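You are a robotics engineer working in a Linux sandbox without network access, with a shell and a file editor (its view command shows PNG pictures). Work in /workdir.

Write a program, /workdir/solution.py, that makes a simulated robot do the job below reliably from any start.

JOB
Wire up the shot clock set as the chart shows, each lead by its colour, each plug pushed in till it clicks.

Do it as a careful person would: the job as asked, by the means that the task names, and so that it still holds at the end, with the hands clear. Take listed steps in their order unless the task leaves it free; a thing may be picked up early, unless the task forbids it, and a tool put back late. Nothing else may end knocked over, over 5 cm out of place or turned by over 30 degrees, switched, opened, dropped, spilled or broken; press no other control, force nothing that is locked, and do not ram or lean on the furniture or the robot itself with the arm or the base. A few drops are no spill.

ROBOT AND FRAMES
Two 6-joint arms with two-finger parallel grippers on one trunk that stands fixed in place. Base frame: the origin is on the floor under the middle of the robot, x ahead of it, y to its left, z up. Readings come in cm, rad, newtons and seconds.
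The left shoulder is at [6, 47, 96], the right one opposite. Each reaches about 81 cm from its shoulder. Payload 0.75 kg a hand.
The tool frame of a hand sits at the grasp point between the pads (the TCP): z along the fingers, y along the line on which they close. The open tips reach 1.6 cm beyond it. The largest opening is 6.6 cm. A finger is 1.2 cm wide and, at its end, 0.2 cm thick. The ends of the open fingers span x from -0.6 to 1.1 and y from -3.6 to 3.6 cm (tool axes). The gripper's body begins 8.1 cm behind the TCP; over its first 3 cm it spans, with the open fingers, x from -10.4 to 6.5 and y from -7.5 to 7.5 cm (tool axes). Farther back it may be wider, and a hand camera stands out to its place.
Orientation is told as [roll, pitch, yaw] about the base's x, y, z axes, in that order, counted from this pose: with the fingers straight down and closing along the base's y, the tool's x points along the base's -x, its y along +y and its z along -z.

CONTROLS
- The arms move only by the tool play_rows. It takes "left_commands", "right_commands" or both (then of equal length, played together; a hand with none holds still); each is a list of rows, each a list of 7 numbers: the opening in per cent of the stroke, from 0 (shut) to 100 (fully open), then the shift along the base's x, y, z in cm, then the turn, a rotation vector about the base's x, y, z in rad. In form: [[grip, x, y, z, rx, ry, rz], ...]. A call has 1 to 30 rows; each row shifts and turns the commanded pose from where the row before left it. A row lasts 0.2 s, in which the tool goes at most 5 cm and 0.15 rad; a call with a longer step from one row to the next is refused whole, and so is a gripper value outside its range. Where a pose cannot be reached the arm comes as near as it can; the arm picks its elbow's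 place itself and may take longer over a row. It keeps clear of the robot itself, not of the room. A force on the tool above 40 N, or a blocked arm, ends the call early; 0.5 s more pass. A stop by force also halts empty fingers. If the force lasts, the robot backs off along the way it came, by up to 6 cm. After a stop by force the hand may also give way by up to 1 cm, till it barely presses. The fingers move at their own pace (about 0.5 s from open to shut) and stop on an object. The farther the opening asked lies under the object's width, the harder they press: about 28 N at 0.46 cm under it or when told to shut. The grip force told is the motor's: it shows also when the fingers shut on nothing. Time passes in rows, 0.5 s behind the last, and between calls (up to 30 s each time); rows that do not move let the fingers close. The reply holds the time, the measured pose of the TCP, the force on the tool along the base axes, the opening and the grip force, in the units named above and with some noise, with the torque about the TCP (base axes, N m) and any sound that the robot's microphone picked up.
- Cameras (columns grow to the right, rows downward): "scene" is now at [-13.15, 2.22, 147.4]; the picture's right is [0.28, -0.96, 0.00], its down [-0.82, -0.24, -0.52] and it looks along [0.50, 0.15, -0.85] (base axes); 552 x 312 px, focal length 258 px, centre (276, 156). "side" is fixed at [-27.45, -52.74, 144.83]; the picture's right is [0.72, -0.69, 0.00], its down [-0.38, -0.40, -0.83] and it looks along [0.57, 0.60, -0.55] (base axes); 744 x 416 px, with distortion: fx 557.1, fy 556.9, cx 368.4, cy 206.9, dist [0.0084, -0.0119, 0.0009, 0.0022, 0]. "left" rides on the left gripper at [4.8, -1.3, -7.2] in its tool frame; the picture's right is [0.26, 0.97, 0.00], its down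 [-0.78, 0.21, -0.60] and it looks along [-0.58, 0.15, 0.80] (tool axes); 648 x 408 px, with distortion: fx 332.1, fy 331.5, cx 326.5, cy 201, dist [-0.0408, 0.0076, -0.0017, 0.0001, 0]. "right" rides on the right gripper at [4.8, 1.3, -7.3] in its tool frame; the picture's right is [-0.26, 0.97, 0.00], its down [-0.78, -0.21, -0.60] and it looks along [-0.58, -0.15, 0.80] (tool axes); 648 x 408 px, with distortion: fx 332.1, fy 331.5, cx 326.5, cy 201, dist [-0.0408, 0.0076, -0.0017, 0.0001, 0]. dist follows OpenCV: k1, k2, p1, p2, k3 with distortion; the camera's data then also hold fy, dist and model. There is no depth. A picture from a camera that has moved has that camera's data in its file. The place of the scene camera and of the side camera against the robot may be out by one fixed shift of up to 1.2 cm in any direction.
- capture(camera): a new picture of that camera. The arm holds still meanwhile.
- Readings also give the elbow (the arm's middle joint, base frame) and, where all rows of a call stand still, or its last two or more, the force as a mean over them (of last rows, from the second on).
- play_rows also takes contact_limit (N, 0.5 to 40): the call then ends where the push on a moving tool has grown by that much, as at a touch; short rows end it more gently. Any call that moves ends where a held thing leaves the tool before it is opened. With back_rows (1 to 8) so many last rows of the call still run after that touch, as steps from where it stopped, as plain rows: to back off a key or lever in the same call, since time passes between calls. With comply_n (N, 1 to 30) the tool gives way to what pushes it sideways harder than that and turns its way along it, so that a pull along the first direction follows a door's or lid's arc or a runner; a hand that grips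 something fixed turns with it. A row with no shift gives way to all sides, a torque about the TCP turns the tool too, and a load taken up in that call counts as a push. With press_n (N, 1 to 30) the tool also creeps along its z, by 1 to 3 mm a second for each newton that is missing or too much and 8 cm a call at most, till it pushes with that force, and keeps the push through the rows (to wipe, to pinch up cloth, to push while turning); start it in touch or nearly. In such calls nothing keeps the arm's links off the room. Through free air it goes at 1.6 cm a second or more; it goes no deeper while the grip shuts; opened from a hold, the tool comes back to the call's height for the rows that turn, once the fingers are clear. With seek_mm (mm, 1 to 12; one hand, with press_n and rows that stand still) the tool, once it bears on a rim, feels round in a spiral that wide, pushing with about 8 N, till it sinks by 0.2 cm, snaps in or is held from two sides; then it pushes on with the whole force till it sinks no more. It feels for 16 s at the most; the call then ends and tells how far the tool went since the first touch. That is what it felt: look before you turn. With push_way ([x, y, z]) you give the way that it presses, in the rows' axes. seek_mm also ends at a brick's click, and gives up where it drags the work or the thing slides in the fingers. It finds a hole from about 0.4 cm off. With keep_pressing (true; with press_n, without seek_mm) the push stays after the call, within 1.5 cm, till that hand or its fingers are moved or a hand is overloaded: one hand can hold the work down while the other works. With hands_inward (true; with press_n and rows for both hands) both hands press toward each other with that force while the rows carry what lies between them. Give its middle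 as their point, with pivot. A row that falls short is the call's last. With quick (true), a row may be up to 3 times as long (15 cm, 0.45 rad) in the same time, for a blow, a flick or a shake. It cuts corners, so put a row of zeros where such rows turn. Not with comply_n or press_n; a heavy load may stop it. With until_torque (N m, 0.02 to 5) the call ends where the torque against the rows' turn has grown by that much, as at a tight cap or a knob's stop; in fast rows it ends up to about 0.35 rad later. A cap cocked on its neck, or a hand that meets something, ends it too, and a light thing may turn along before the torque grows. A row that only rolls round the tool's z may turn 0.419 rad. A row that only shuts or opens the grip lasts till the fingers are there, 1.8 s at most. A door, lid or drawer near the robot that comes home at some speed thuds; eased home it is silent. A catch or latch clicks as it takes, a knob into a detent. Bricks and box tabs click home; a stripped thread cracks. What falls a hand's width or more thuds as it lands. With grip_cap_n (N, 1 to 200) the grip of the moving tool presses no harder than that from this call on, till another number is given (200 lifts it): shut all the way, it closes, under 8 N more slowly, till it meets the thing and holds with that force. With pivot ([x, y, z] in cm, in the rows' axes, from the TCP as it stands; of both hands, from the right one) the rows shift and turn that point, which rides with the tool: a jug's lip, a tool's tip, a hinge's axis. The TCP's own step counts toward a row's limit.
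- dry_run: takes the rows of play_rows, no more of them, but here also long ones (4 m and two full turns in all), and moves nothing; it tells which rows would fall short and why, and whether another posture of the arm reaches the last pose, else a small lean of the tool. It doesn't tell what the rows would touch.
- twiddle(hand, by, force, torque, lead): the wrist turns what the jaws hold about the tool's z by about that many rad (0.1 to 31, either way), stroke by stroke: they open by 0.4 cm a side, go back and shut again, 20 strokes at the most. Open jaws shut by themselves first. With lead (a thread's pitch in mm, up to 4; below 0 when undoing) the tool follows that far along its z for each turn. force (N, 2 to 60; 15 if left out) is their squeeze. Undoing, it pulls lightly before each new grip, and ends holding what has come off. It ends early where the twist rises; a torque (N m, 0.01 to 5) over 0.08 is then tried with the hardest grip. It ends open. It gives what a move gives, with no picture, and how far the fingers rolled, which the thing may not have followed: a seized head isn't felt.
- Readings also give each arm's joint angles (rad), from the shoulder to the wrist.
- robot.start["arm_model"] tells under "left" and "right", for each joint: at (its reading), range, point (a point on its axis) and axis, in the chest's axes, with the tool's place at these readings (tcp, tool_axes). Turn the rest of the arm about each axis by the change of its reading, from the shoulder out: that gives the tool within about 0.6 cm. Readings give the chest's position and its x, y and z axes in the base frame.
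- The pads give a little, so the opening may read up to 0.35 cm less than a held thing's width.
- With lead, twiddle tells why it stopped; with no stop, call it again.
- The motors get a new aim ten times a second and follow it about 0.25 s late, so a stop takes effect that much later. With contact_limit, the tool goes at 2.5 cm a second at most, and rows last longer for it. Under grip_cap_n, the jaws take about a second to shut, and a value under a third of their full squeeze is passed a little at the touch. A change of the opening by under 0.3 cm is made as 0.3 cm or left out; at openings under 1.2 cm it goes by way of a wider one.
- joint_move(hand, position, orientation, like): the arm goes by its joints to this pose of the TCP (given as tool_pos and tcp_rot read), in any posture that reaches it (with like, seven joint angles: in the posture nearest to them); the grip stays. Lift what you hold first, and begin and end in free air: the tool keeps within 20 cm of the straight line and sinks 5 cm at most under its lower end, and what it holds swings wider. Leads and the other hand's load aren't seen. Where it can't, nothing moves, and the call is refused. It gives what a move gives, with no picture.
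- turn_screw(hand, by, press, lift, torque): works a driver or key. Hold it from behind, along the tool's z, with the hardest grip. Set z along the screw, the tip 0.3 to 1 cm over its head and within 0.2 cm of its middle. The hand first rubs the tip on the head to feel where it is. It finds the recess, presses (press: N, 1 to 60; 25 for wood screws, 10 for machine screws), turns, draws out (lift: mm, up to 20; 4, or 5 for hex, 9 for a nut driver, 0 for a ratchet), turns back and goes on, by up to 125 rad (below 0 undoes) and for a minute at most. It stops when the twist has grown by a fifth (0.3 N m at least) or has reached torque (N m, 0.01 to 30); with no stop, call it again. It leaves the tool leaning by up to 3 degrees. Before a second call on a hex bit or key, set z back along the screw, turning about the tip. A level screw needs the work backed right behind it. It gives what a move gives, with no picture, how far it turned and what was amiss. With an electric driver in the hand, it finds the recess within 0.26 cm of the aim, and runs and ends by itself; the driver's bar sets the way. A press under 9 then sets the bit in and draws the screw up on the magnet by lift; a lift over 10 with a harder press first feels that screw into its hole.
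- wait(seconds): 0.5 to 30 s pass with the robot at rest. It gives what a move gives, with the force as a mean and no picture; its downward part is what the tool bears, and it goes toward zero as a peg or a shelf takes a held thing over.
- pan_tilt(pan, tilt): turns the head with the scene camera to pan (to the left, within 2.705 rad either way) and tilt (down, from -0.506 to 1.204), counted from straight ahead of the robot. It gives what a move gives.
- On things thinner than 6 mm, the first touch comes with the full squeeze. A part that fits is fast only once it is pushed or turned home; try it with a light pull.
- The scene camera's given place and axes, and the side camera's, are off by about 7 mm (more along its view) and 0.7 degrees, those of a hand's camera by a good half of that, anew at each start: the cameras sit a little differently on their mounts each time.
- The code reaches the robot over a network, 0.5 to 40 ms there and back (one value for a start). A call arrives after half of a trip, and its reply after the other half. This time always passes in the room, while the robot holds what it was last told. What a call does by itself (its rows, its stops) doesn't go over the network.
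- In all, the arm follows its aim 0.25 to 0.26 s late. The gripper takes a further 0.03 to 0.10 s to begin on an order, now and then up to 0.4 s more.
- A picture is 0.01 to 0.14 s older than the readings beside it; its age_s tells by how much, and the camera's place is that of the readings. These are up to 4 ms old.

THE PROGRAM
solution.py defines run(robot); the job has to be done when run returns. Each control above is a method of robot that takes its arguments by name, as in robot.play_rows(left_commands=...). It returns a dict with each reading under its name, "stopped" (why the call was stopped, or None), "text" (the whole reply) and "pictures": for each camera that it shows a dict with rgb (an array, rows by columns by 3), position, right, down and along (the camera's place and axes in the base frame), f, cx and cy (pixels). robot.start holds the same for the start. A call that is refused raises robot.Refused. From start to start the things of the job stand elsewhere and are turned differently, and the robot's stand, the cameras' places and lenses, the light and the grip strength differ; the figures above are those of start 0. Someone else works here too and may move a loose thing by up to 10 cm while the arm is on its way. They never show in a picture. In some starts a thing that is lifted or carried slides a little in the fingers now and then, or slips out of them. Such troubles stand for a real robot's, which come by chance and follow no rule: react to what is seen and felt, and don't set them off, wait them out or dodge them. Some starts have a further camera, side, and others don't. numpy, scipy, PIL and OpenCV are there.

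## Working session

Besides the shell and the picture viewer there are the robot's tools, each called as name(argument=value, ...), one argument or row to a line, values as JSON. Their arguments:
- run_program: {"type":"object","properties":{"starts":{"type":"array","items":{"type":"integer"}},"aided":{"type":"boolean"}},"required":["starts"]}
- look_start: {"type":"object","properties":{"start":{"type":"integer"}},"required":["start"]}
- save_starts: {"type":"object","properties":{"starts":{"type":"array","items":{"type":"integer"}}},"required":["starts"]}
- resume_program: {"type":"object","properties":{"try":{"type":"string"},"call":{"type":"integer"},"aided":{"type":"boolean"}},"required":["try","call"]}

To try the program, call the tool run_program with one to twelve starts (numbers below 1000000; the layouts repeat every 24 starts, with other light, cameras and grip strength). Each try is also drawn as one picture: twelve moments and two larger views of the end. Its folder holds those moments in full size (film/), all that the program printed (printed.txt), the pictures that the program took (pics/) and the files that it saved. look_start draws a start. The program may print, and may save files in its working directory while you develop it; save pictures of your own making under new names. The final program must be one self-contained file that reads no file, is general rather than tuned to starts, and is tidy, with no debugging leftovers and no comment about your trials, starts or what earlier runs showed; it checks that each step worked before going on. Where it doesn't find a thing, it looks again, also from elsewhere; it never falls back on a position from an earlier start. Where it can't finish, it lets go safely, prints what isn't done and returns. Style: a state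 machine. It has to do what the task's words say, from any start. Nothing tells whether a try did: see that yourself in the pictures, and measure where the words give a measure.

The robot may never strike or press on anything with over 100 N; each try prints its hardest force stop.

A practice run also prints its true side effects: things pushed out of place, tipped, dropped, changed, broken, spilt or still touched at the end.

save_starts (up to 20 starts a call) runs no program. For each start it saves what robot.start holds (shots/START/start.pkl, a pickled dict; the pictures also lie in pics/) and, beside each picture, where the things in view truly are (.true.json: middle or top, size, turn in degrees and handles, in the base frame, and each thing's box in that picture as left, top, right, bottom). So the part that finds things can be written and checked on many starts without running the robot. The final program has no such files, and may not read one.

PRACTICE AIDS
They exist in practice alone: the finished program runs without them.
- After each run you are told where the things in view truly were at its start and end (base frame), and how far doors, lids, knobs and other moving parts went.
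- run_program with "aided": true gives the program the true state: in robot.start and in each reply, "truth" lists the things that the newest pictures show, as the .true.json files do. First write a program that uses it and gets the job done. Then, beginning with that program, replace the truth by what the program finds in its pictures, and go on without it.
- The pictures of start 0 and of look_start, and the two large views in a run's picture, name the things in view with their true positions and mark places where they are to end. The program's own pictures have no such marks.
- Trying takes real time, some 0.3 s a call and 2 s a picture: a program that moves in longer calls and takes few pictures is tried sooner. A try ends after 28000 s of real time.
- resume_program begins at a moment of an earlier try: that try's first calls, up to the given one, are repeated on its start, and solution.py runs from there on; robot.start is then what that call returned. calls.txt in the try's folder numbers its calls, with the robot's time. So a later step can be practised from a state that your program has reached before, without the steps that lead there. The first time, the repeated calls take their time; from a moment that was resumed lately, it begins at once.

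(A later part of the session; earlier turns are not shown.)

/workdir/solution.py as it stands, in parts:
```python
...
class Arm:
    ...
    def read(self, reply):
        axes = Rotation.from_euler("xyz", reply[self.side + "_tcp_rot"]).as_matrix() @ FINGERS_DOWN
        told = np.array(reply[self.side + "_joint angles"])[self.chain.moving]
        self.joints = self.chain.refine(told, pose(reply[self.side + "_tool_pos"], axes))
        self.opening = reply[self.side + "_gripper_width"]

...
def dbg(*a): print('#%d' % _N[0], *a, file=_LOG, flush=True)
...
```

run_program(
  starts=[112,117,115,100,106,96,113,114,102,118],
  aided=true,
)

```text
start 112: the program ran to its end; ended at 889 s after 489 calls; force stops 0; side effects: none; picture: runs/029_start112/film.png
truly, at the start (base frame, cm): blue lead middle [25.2, 19.4, 73.4]; blue plug middle [24.5, 36.1, 73.7], turned 11.0 degrees; blue plug middle [28.5, 36.2, 73.7], turned 15.0 degrees; red lead middle [33.8, 15.8, 73.4]; red plug middle [33.1, 32.5, 73.7], turned 11.0 degrees; red plug middle [37.1, 32.6, 73.7], turned 15.0 degrees; yellow lead middle [45.6, 16.8, 73.4]; yellow plug middle [42.6, 33.3, 73.7], turned 19.0 degrees; yellow plug middle [46.6, 33.9, 73.7], turned 18.0 degrees; white lead middle [36.1, -26.3, 74.3]; white plug middle [42.8, -12.7, 74.8], turned -13.0 degrees; hand switch middle [36.0, -11.1, 75.3], turned -103.0 degrees; game console middle [56.7, -7.2, 77.3], turned -92.0 degrees; shot clock middle [57.1, 16.3, 80.8], turned -92.0 degrees; shot clock set board middle [57.0, -0.7, 73.5], turned -92.0 degrees; game horn middle [57.6, 32.3, 79.8], turned -92.0 degrees
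truly, at the end (base frame, cm): blue lead middle [39.2, 1.5, 74.9]; blue plug middle [52.2, -10.0, 77.6], turned -92.0 degrees; blue plug middle [52.8, 12.3, 77.6], turned 77.0 degrees; red lead middle [36.9, 27.0, 75.2]; red plug middle [53.5, 32.4, 77.6], turned 86.0 degrees; red plug middle [53.4, 21.3, 77.6], turned 85.0 degrees; yellow lead middle [46.6, -17.8, 77.0]; yellow plug middle [51.4, -30.5, 77.6], turned -92.0 degrees; yellow plug middle [52.5, 1.9, 77.6], turned -91.0 degrees; white lead middle [37.1, -24.3, 75.0]; white plug middle [52.0, -16.1, 77.6], turned -91.0 degrees; hand switch board middle [36.7, -23.6, 73.5], turned -103.0 degrees; possession arrow middle [56.5, -30.7, 79.8], turned -92.0 degrees; game horn middle [58.5, 32.3, 79.8], turned -92.0 degrees
grasp, console SWITCH: the plug is no longer where it was seen
All plugs are home.

start 117: the program ran to its end; ended at 922 s after 530 calls; force stops 0; side effects: none; picture: runs/029_start117/film.png
truly, at the start (base frame, cm): blue lead middle [23.7, 16.0, 73.4]; blue plug middle [25.1, 32.6, 73.7], turned -2.0 degrees; blue plug middle [29.1, 32.2, 73.7], turned 6.0 degrees; red lead middle [33.8, 10.6, 73.4]; red plug middle [33.3, 27.3, 73.7], turned 10.0 degrees; red plug middle [37.3, 27.3, 73.7], turned 16.0 degrees; yellow lead middle [40.8, 12.4, 73.5]; yellow plug middle [40.8, 29.2, 73.7], turned 23.0 degrees; yellow plug middle [44.8, 29.1, 73.7], turned 11.0 degrees; white lead middle [33.7, -34.1, 74.3]; white plug middle [36.3, -19.1, 74.8], turned 3.0 degrees; hand switch middle [29.4, -19.5, 75.3], turned -87.0 degrees; game console middle [53.5, -10.7, 77.3], turned -90.0 degrees; shot clock set board middle [53.5, -4.2, 73.5], turned -90.0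 degrees; shot clock middle [53.3, 12.8, 80.8], turned -90.0 degrees; hand switch board middle [33.6, -31.3, 73.5], turned -87.0 degrees
truly, at the end (base frame, cm): blue lead middle [38.2, -6.7, 77.9]; blue plug middle [49.1, 8.3, 77.6], turned 76.0 degrees; blue plug middle [49.1, -13.6, 77.7], turned -91.0 degrees; red lead middle [32.6, 22.7, 75.2]; red plug middle [49.1, 28.9, 77.6], turned 88.0 degrees; red plug middle [49.1, 17.4, 77.6], turned 88.0 degrees; yellow lead middle [35.3, -18.8, 76.4]; yellow plug middle [49.0, -34.1, 77.6], turned -90.0 degrees; yellow plug middle [49.1, -1.7, 77.6], turned 92.0 degrees; white lead middle [38.5, -30.7, 75.0]; white plug middle [49.1, -19.6, 77.6], turned -90.0 degrees; hand switch board middle [33.6, -31.4, 73.5], turned -87.0 degrees; possession arrow middle [54.0, -34.1, 79.8], turned -90.0 degrees; game horn middle [54.1, 28.9, 79.8], turned -90.0 degrees; hand switch middle [29.4, -19.6, 75.3], turned -86.0 degrees
dock, console SWITCH: the plug has slid in the fingers
All plugs are home.

start 115: the program ran to its end; ended at 887 s after 500 calls; force stops 0; side effects: none; picture: runs/029_start115/film.png
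truly, at the start (base frame, cm): blue lead middle [19.5, 17.6, 68.4]; blue plug middle [24.4, 31.4, 73.7], turned -32.0 degrees; blue plug middle [28.2, 29.8, 73.7], turned -27.0 degrees; red lead middle [33.8, 15.6, 73.4]; red plug middle [33.3, 32.3, 73.7], turned 10.0 degrees; red plug middle [37.3, 32.3, 73.7], turned 14.0 degrees; yellow lead middle [43.9, 16.7, 73.4]; yellow plug middle [42.7, 33.4, 73.7], turned 13.0 degrees; yellow plug middle [46.7, 33.6, 73.7], turned 11.0 degrees; white lead middle [37.5, -30.7, 74.3]; white plug middle [38.8, -15.5, 74.8], turned 8.0 degrees; hand switch middle [31.9, -16.5, 75.3], turned -82.0 degrees; game console middle [56.3, -5.5, 77.3], turned -92.0 degrees; game horn middle [57.1, 34.0, 79.8], turned -92.0 degrees; shot clock set board middle [56.5, 1.0, 73.5], turned -92.0 degrees; shot clock middle [56.7, 18.0, 80.8], turned -92.0 degrees
truly, at the end (base frame, cm): blue lead middle [40.1, 0.3, 75.5]; blue plug middle [52.1, -8.6, 77.6], turned -90.0 degrees; blue plug middle [52.5, 13.6, 77.6], turned -91.0 degrees; red lead middle [36.7, 28.7, 75.3]; red plug middle [53.7, 34.1, 77.6], turned 86.0 degrees; red plug middle [52.8, 22.6, 77.6], turned 87.0 degrees; yellow lead middle [46.1, -16.3, 75.0]; yellow plug middle [52.2, 3.4, 77.6], turned -87.0 degrees; white lead middle [41.0, -26.5, 75.2]; white plug middle [52.2, -14.6, 77.6], turned -90.0 degrees; hand switch board middle [37.1, -27.9, 73.5], turned -82.0 degrees; game horn middle [58.8, 33.9, 79.8], turned -91.0 degrees; possession arrow middle [56.4, -29.0, 79.8], turned -92.0 degrees; hand switch middle [31.8, -16.5, 75.3], turned -83.0 degrees
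All plugs are home.

start 100: the program ran to its end; ended at 846 s after 481 calls; force stops 0; side effects: none; picture: runs/029_start100/film.png
truly, at the start (base frame, cm): blue lead middle [19.4, 18.1, 69.5]; blue plug middle [24.2, 32.8, 73.7], turned -30.0 degrees; blue plug middle [28.0, 31.4, 73.7], turned -24.0 degrees; red lead middle [29.7, 23.5, 73.4]; red plug middle [31.6, 40.2, 73.8], turned -9.0 degrees; red plug middle [35.6, 39.5, 73.7], turned -10.0 degrees; yellow lead middle [39.2, 22.8, 73.4]; yellow plug middle [42.8, 39.2, 73.7], turned -3.0 degrees; yellow plug middle [46.7, 38.2, 73.7], turned -5.0 degrees; white lead middle [39.1, -22.3, 74.3]; white plug middle [42.1, -7.3, 74.8], turned 2.0 degrees; hand switch middle [35.1, -7.6, 75.3], turned -88.0 degrees; game console middle [56.5, -2.0, 77.3], turned -91.0 degrees; hand switch board middle [39.0, -19.4, 73.5], turned -88.0 degrees; shot clock set board middle [56.7, 4.5, 73.5], turned -91.0 degrees; shot clock middle [56.8, 21.5, 80.8], turned -91.0 degrees
truly, at the end (base frame, cm): blue lead middle [39.0, 5.3, 75.6]; blue plug middle [52.3, -4.9, 77.6], turned -90.0 degrees; blue plug middle [52.5, 17.1, 77.6], turned -90.0 degrees; red lead middle [36.4, 31.6, 75.4]; red plug middle [53.1, 37.6, 77.6], turned 87.0 degrees; red plug middle [52.8, 26.1, 77.6], turned 88.0 degrees; yellow lead middle [37.3, -8.1, 75.4]; yellow plug middle [52.4, 7.0, 77.6], turned -82.0 degrees; yellow plug middle [51.7, -25.3, 77.6], turned -91.0 degrees; white lead middle [39.2, -20.7, 75.0]; white plug middle [52.3, -11.0, 77.6], turned -90.0 degrees; game horn middle [58.1, 37.5, 79.8], turned -91.0 degrees; possession arrow middle [56.7, -25.4, 79.8], turned -91.0 degrees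; hand switch board middle [39.0, -19.4, 73.5], turned -88.0 degrees; shot clock middle [57.7, 21.5, 80.8], turned -91.0 degrees
All plugs are home.

start 106: the program ran to its end; ended at 968 s after 530 calls; force stops 0; side effects: none; picture: runs/029_start106/film.png
truly, at the start (base frame, cm): blue lead middle [26.6, 11.5, 72.6]; blue plug middle [29.5, 28.0, 73.7], turned -20.0 degrees; blue plug middle [33.5, 27.0, 73.7], turned -14.0 degrees; red lead middle [38.7, 14.8, 73.4]; red plug middle [37.9, 31.5, 73.7], turned 8.0 degrees; red plug middle [41.9, 31.6, 73.7], turned 12.0 degrees; yellow lead middle [45.2, 14.4, 73.5]; yellow plug middle [45.8, 31.1, 73.7], turned -5.0 degrees; yellow plug middle [49.8, 30.9, 73.7], turned 6.0 degrees; white lead middle [41.3, -27.3, 74.3]; white plug middle [45.9, -12.8, 74.8], turned -4.0 degrees; hand switch middle [38.9, -12.3, 75.3], turned -94.0 degrees; game horn middle [61.1, 32.6, 79.8], turned -92.0 degrees; shot clock middle [60.6, 16.6, 80.8], turned -92.0 degrees; hand switch board middle [41.5, -24.5, 73.5], turned -94.0 degrees; game console middle [60.0, -6.9, 77.3], turned -92.0 degrees
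truly, at the end (base frame, cm): blue lead middle [43.1, 1.1, 75.1]; blue plug middle [56.1, -9.6, 77.6], turned -94.0 degrees; blue plug middle [56.7, 12.2, 77.6], turned -91.0 degrees; red lead middle [40.6, 27.1, 75.2]; red plug middle [57.3, 32.7, 77.6], turned 86.0 degrees; red plug middle [57.0, 21.2, 77.6], turned 86.0 degrees; yellow lead middle [49.6, -16.8, 76.9]; yellow plug middle [56.9, 2.3, 77.6], turned -94.0 degrees; yellow plug middle [54.9, -30.2, 77.6], turned -92.0 degrees; white lead middle [42.0, -24.9, 74.9]; white plug middle [55.6, -15.6, 77.6], turned -94.0 degrees; hand switch board middle [41.5, -24.5, 73.5], turned -94.0 degrees; possession arrow middle [59.9, -30.4, 79.8], turned -92.0 degrees; game horn middle [62.3, 32.5, 79.8], turned -92.0 degrees
dock, arrow INPUT: the tip missed the hole
All plugs are home.

start 96: the program ran to its end; ended at 825 s after 458 calls; force stops 0; side effects: none; picture: runs/029_start96/film.png
truly, at the start (base frame, cm): blue lead middle [30.7, 30.5, 73.5]; blue plug middle [30.4, 47.4, 73.7], turned 26.0 degrees; blue plug middle [34.4, 47.1, 73.7], turned -22.0 degrees; red lead middle [23.5, 20.9, 73.4]; red plug middle [23.5, 37.7, 73.7], turned 7.0 degrees; red plug middle [27.5, 37.5, 73.7], turned -2.0 degrees; yellow lead middle [34.3, 20.3, 73.6]; yellow plug middle [39.9, 34.1, 73.8], turned -51.0 degrees; yellow plug middle [38.0, 37.6, 73.7], turned 74.0 degrees; white lead middle [30.7, -20.2, 74.3]; white plug middle [35.1, -5.6, 74.8], turned -3.0 degrees; hand switch middle [28.1, -5.2, 75.3], turned -93.0 degrees; game horn middle [47.8, 37.2, 79.8], turned -87.0 degrees; game console middle [49.9, -2.3, 77.3], turned -87.0 degrees; shot clock middle [48.5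, 21.2, 80.8], turned -87.0 degrees; shot clock set board middle [49.7, 4.2, 73.5], turned -87.0 degrees
truly, at the end (base frame, cm): blue lead middle [31.2, 5.2, 75.4]; blue plug middle [45.8, -5.6, 77.6], turned -86.0 degrees; blue plug middle [44.6, 16.5, 77.6], turned 91.0 degrees; red lead middle [27.5, 29.9, 75.3]; red plug middle [43.7, 37.0, 77.6], turned 90.0 degrees; red plug middle [44.2, 25.5, 77.6], turned 91.0 degrees; yellow lead middle [31.9, -9.1, 76.2]; yellow plug middle [46.5, -26.0, 77.6], turned -87.0 degrees; yellow plug middle [45.0, 6.3, 77.6], turned 143.0 degrees; white lead middle [31.4, -19.7, 75.0]; white plug middle [46.2, -11.6, 77.6], turned -86.0 degrees; game horn middle [48.7, 37.2, 79.8], turned -87.0 degrees; possession arrow middle [51.5, -25.7, 79.8], turned -87.0 degrees; shot clock middle [49.4, 21.2, 80.8], turned -87.0 degrees; hand switch board middle [30.9, -17.4, 73.5], turned -93.0 degrees
All plugs are home.

start 113: the program ran to its end; ended at 935 s after 535 calls; force stops 1, the hardest at 40 N; side effects: none; picture: runs/029_start113/film.png
truly, at the start (base frame, cm): blue lead middle [23.6, 16.6, 73.3]; blue plug middle [25.1, 33.2, 73.7], turned -4.0 degrees; blue plug middle [29.1, 32.8, 73.7], turned 5.0 degrees; red lead middle [33.8, 15.6, 73.4]; red plug middle [33.3, 32.3, 73.7], turned 10.0 degrees; red plug middle [37.4, 32.3, 73.7], turned 15.0 degrees; yellow lead middle [40.8, 15.0, 73.5]; yellow plug middle [41.4, 31.7, 73.7], turned 43.0 degrees; yellow plug middle [45.3, 31.4, 73.7], turned 14.0 degrees; white lead middle [39.1, -27.5, 74.3]; white plug middle [42.9, -12.8, 74.8], turned -1.0 degrees; hand switch middle [35.9, -12.6, 75.3], turned -91.0 degrees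; game horn middle [54.5, 35.6, 79.8], turned -90.0 degrees; game console middle [55.0, -3.9, 77.3], turned -90.0 degrees; shot clock set board middle [55.0, 2.6, 73.5], turned -90.0 degrees; shot clock middle [54.6, 19.6, 80.8], turned -90.0 degrees
truly, at the end (base frame, cm): blue lead middle [36.7, 4.3, 75.5]; blue plug middle [50.6, -6.9, 77.6], turned 83.0 degrees; blue plug middle [50.5, 15.1, 77.6], turned 87.0 degrees; red lead middle [33.9, 29.4, 75.2]; red plug middle [50.4, 35.7, 77.6], turned 87.0 degrees; red plug middle [50.5, 24.1, 77.6], turned 89.0 degrees; yellow lead middle [35.9, -11.4, 75.3]; yellow plug middle [50.6, -27.4, 77.6], turned -90.0 degrees; yellow plug middle [50.5, 5.1, 77.6], turned 95.0 degrees; white lead middle [38.8, -24.2, 75.0]; white plug middle [50.6, -12.9, 77.6], turned -89.0 degrees; game horn middle [55.4, 35.7, 79.8], turned -90.0 degrees; hand switch board middle [39.1, -24.7, 73.5], turned -91.0 degrees; possession arrow middle [55.6, -27.4, 79.8], turned -90.0 degrees; shot clock middle [55.5, 19.6, 80.8], turned -90.0 degrees
grasp, console ARROW: the left arm did not finish its move: stopped in row 1 (left hand): the force on the tool passed its limit at 40 N (the readings are from after the stop); the commanded pose is now the measured one
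All plugs are home.

start 114: the program ran to its end; ended at 1063 s after 602 calls; force stops 1, the hardest at 43 N; side effects: none; picture: runs/029_start114/film.png
truly, at the start (base frame, cm): blue lead middle [25.3, 14.0, 73.4]; blue plug middle [25.7, 30.8, 73.7], turned 8.0 degrees; blue plug middle [29.7, 30.6, 73.7], turned 12.0 degrees; red lead middle [33.8, 15.6, 73.4]; red plug middle [33.3, 32.3, 73.7], turned 16.0 degrees; red plug middle [37.3, 32.3, 73.7], turned 17.0 degrees; yellow lead middle [40.2, 15.7, 73.5]; yellow plug middle [40.8, 32.5, 73.7], turned -10.0 degrees; yellow plug middle [44.7, 32.2, 73.7], turned 5.0 degrees; white lead middle [32.2, -27.8, 74.3]; white plug middle [37.1, -13.3, 74.8], turned -6.0 degrees; hand switch middle [30.2, -12.6, 75.3], turned -96.0 degrees; game console middle [53.9, -3.5, 77.3], turned -91.0 degrees; game horn middle [54.4, 36.0, 79.8], turned -91.0 degrees; shot clock set board middle [54.1, 3.0, 73.5], turned -91.0 degrees; shot clock middle [54.1, 20.0, 80.8], turned -91.0 degrees
truly, at the end (base frame, cm): blue lead middle [36.3, 4.9, 75.6]; blue plug middle [49.8, -6.3, 77.6], turned -43.0 degrees; blue plug middle [50.1, 15.6, 77.6], turned 87.0 degrees; red lead middle [33.9, 30.5, 75.3]; red plug middle [50.7, 36.2, 77.6], turned 87.0 degrees; red plug middle [50.2, 24.6, 77.6], turned 88.0 degrees; yellow lead middle [34.9, -10.3, 75.7]; yellow plug middle [49.1, -26.8, 77.6], turned -92.0 degrees; yellow plug middle [50.1, 5.7, 77.6], turned 95.0 degrees; white lead middle [37.5, -23.5, 75.0]; white plug middle [49.5, -12.3, 77.6], turned -92.0 degrees; game horn middle [55.7, 36.1, 79.8], turned -92.0 degrees; hand switch board middle [32.8, -24.8, 73.5], turned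 -97.0 degrees; possession arrow middle [54.1, -26.9, 79.8], turned -91.0 degrees; shot clock middle [55.2, 20.1, 80.8], turned -91.0 degrees
grasp, console ARROW: the left arm did not finish its move: stopped in row 1 (left hand): the force on the tool passed its limit at 43 N (the readings are from after the stop); the commanded pose is now the measured one
grasp, console ARROW: the fingers closed on 1.76 cm, not on the plug
grasp, console ARROW: the fingers closed on 1.57 cm, not on the plug
All plugs are home.

start 102: the program ran to its end; ended at 908 s after 506 calls; force stops 0; side effects: none; picture: runs/029_start102/film.png
truly, at the start (base frame, cm): blue lead middle [24.9, 18.4, 73.3]; blue plug middle [19.6, 34.3, 73.7], turned 72.0 degrees; blue plug middle [23.5, 35.4, 73.7], turned 36.0 degrees; red lead middle [29.3, 20.5, 73.6]; red plug middle [28.2, 37.3, 73.8], turned 0.0 degrees; red plug middle [32.1, 37.3, 73.8], turned 0.0 degrees; yellow lead middle [35.0, 22.6, 73.4]; yellow plug middle [36.2, 39.5, 73.7], turned 171.0 degrees; yellow plug middle [40.1, 38.8, 73.7], turned 168.0 degrees; white lead middle [34.3, -24.8, 74.3]; white plug middle [38.1, -10.0, 74.8], turned -1.0 degrees; hand switch middle [31.1, -9.9, 75.3], turned -91.0 degrees; game console middle [51.8, -2.2, 77.3], turned -89.0 degrees; shot clock middle [51.1, 21.2, 80.8], turned -89.0 degrees; shot clock set board middle [51.7, 4.3, 73.5], turned -89.0 degrees; hand switch board middle [34.4, -21.9, 73.5], turned -91.0 degrees
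truly, at the end (base frame, cm): blue lead middle [33.5, 5.7, 75.5]; blue plug middle [47.4, -5.3, 77.6], turned 86.0 degrees; blue plug middle [46.9, 16.7, 77.6], turned 89.0 degrees; red lead middle [30.2, 30.2, 75.3]; red plug middle [46.5, 37.2, 77.6], turned 89.0 degrees; red plug middle [46.7, 25.7, 77.6], turned 90.0 degrees; yellow lead middle [39.4, -9.7, 75.9]; yellow plug middle [47.1, 6.7, 77.6], turned -89.0 degrees; yellow plug middle [47.7, -25.8, 77.7], turned 91.0 degrees; white lead middle [35.3, -22.3, 74.9]; white plug middle [47.5, -11.3, 77.6], turned -88.0 degrees; game horn middle [51.5, 37.3, 79.8], turned -89.0 degrees; possession arrow middle [52.7, -25.7, 79.8], turned -89.0 degrees; hand switch board middle [34.4, -21.9, 73.5], turned -91.0 degrees; shot clock middle [51.8, 21.3, 80.8], turned -89.0 degrees
All plugs are home.

start 118: the program ran to its end; ended at 838 s after 475 calls; force stops 0; side effects: none; picture: runs/029_start118/film.png
truly, at the start (base frame, cm): blue lead middle [26.0, 18.0, 73.4]; blue plug middle [24.5, 34.7, 73.7], turned 7.0 degrees; blue plug middle [28.6, 34.9, 73.7], turned 16.0 degrees; red lead middle [33.6, 22.5, 73.7]; red plug middle [32.0, 39.3, 73.7], turned 174.0 degrees; red plug middle [36.0, 39.4, 73.7], turned 177.0 degrees; yellow lead middle [36.3, 26.7, 73.4]; yellow plug middle [42.3, 42.4, 73.7], turned 156.0 degrees; yellow plug middle [45.9, 40.8, 73.7], turned 154.0 degrees; white lead middle [36.2, -19.3, 74.3]; white plug middle [43.1, -5.7, 74.8], turned -14.0 degrees; hand switch middle [36.3, -4.1, 75.3], turned -104.0 degrees; hand switch board middle [36.9, -16.6, 73.5], turned -104.0 degrees; game console middle [56.7, -0.9, 77.3], turned -89.0 degrees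; game horn middle [56.0, 38.6, 79.8], turned -89.0 degrees; shot clock set board middle [56.7, 5.6, 73.5], turned -89.0 degrees
truly, at the end (base frame, cm): blue lead middle [40.3, 4.8, 76.9]; blue plug middle [52.3, -3.9, 77.7], turned -90.0 degrees; red lead middle [35.4, 31.6, 75.4]; red plug middle [51.8, 38.5, 77.6], turned 89.0 degrees; red plug middle [52.0, 27.1, 77.6], turned 89.0 degrees; yellow lead middle [37.5, -8.4, 75.4]; yellow plug middle [52.1, 8.0, 77.6], turned -84.0 degrees; yellow plug middle [52.5, -24.4, 77.6], turned -89.0 degrees; white lead middle [37.3, -17.9, 75.0]; white plug middle [52.4, -10.0, 77.6], turned -89.0 degrees; game horn middle [56.8, 38.6, 79.8], turned -89.0 degrees; possession arrow middle [57.5, -24.4, 79.8], turned -89.0 degrees; shot clock middle [57.0, 22.6, 80.8], turned -90.0 degrees; hand switch board middle [37.0, -17.0, 73.5], turned -104.0 degrees
All plugs are home.
```

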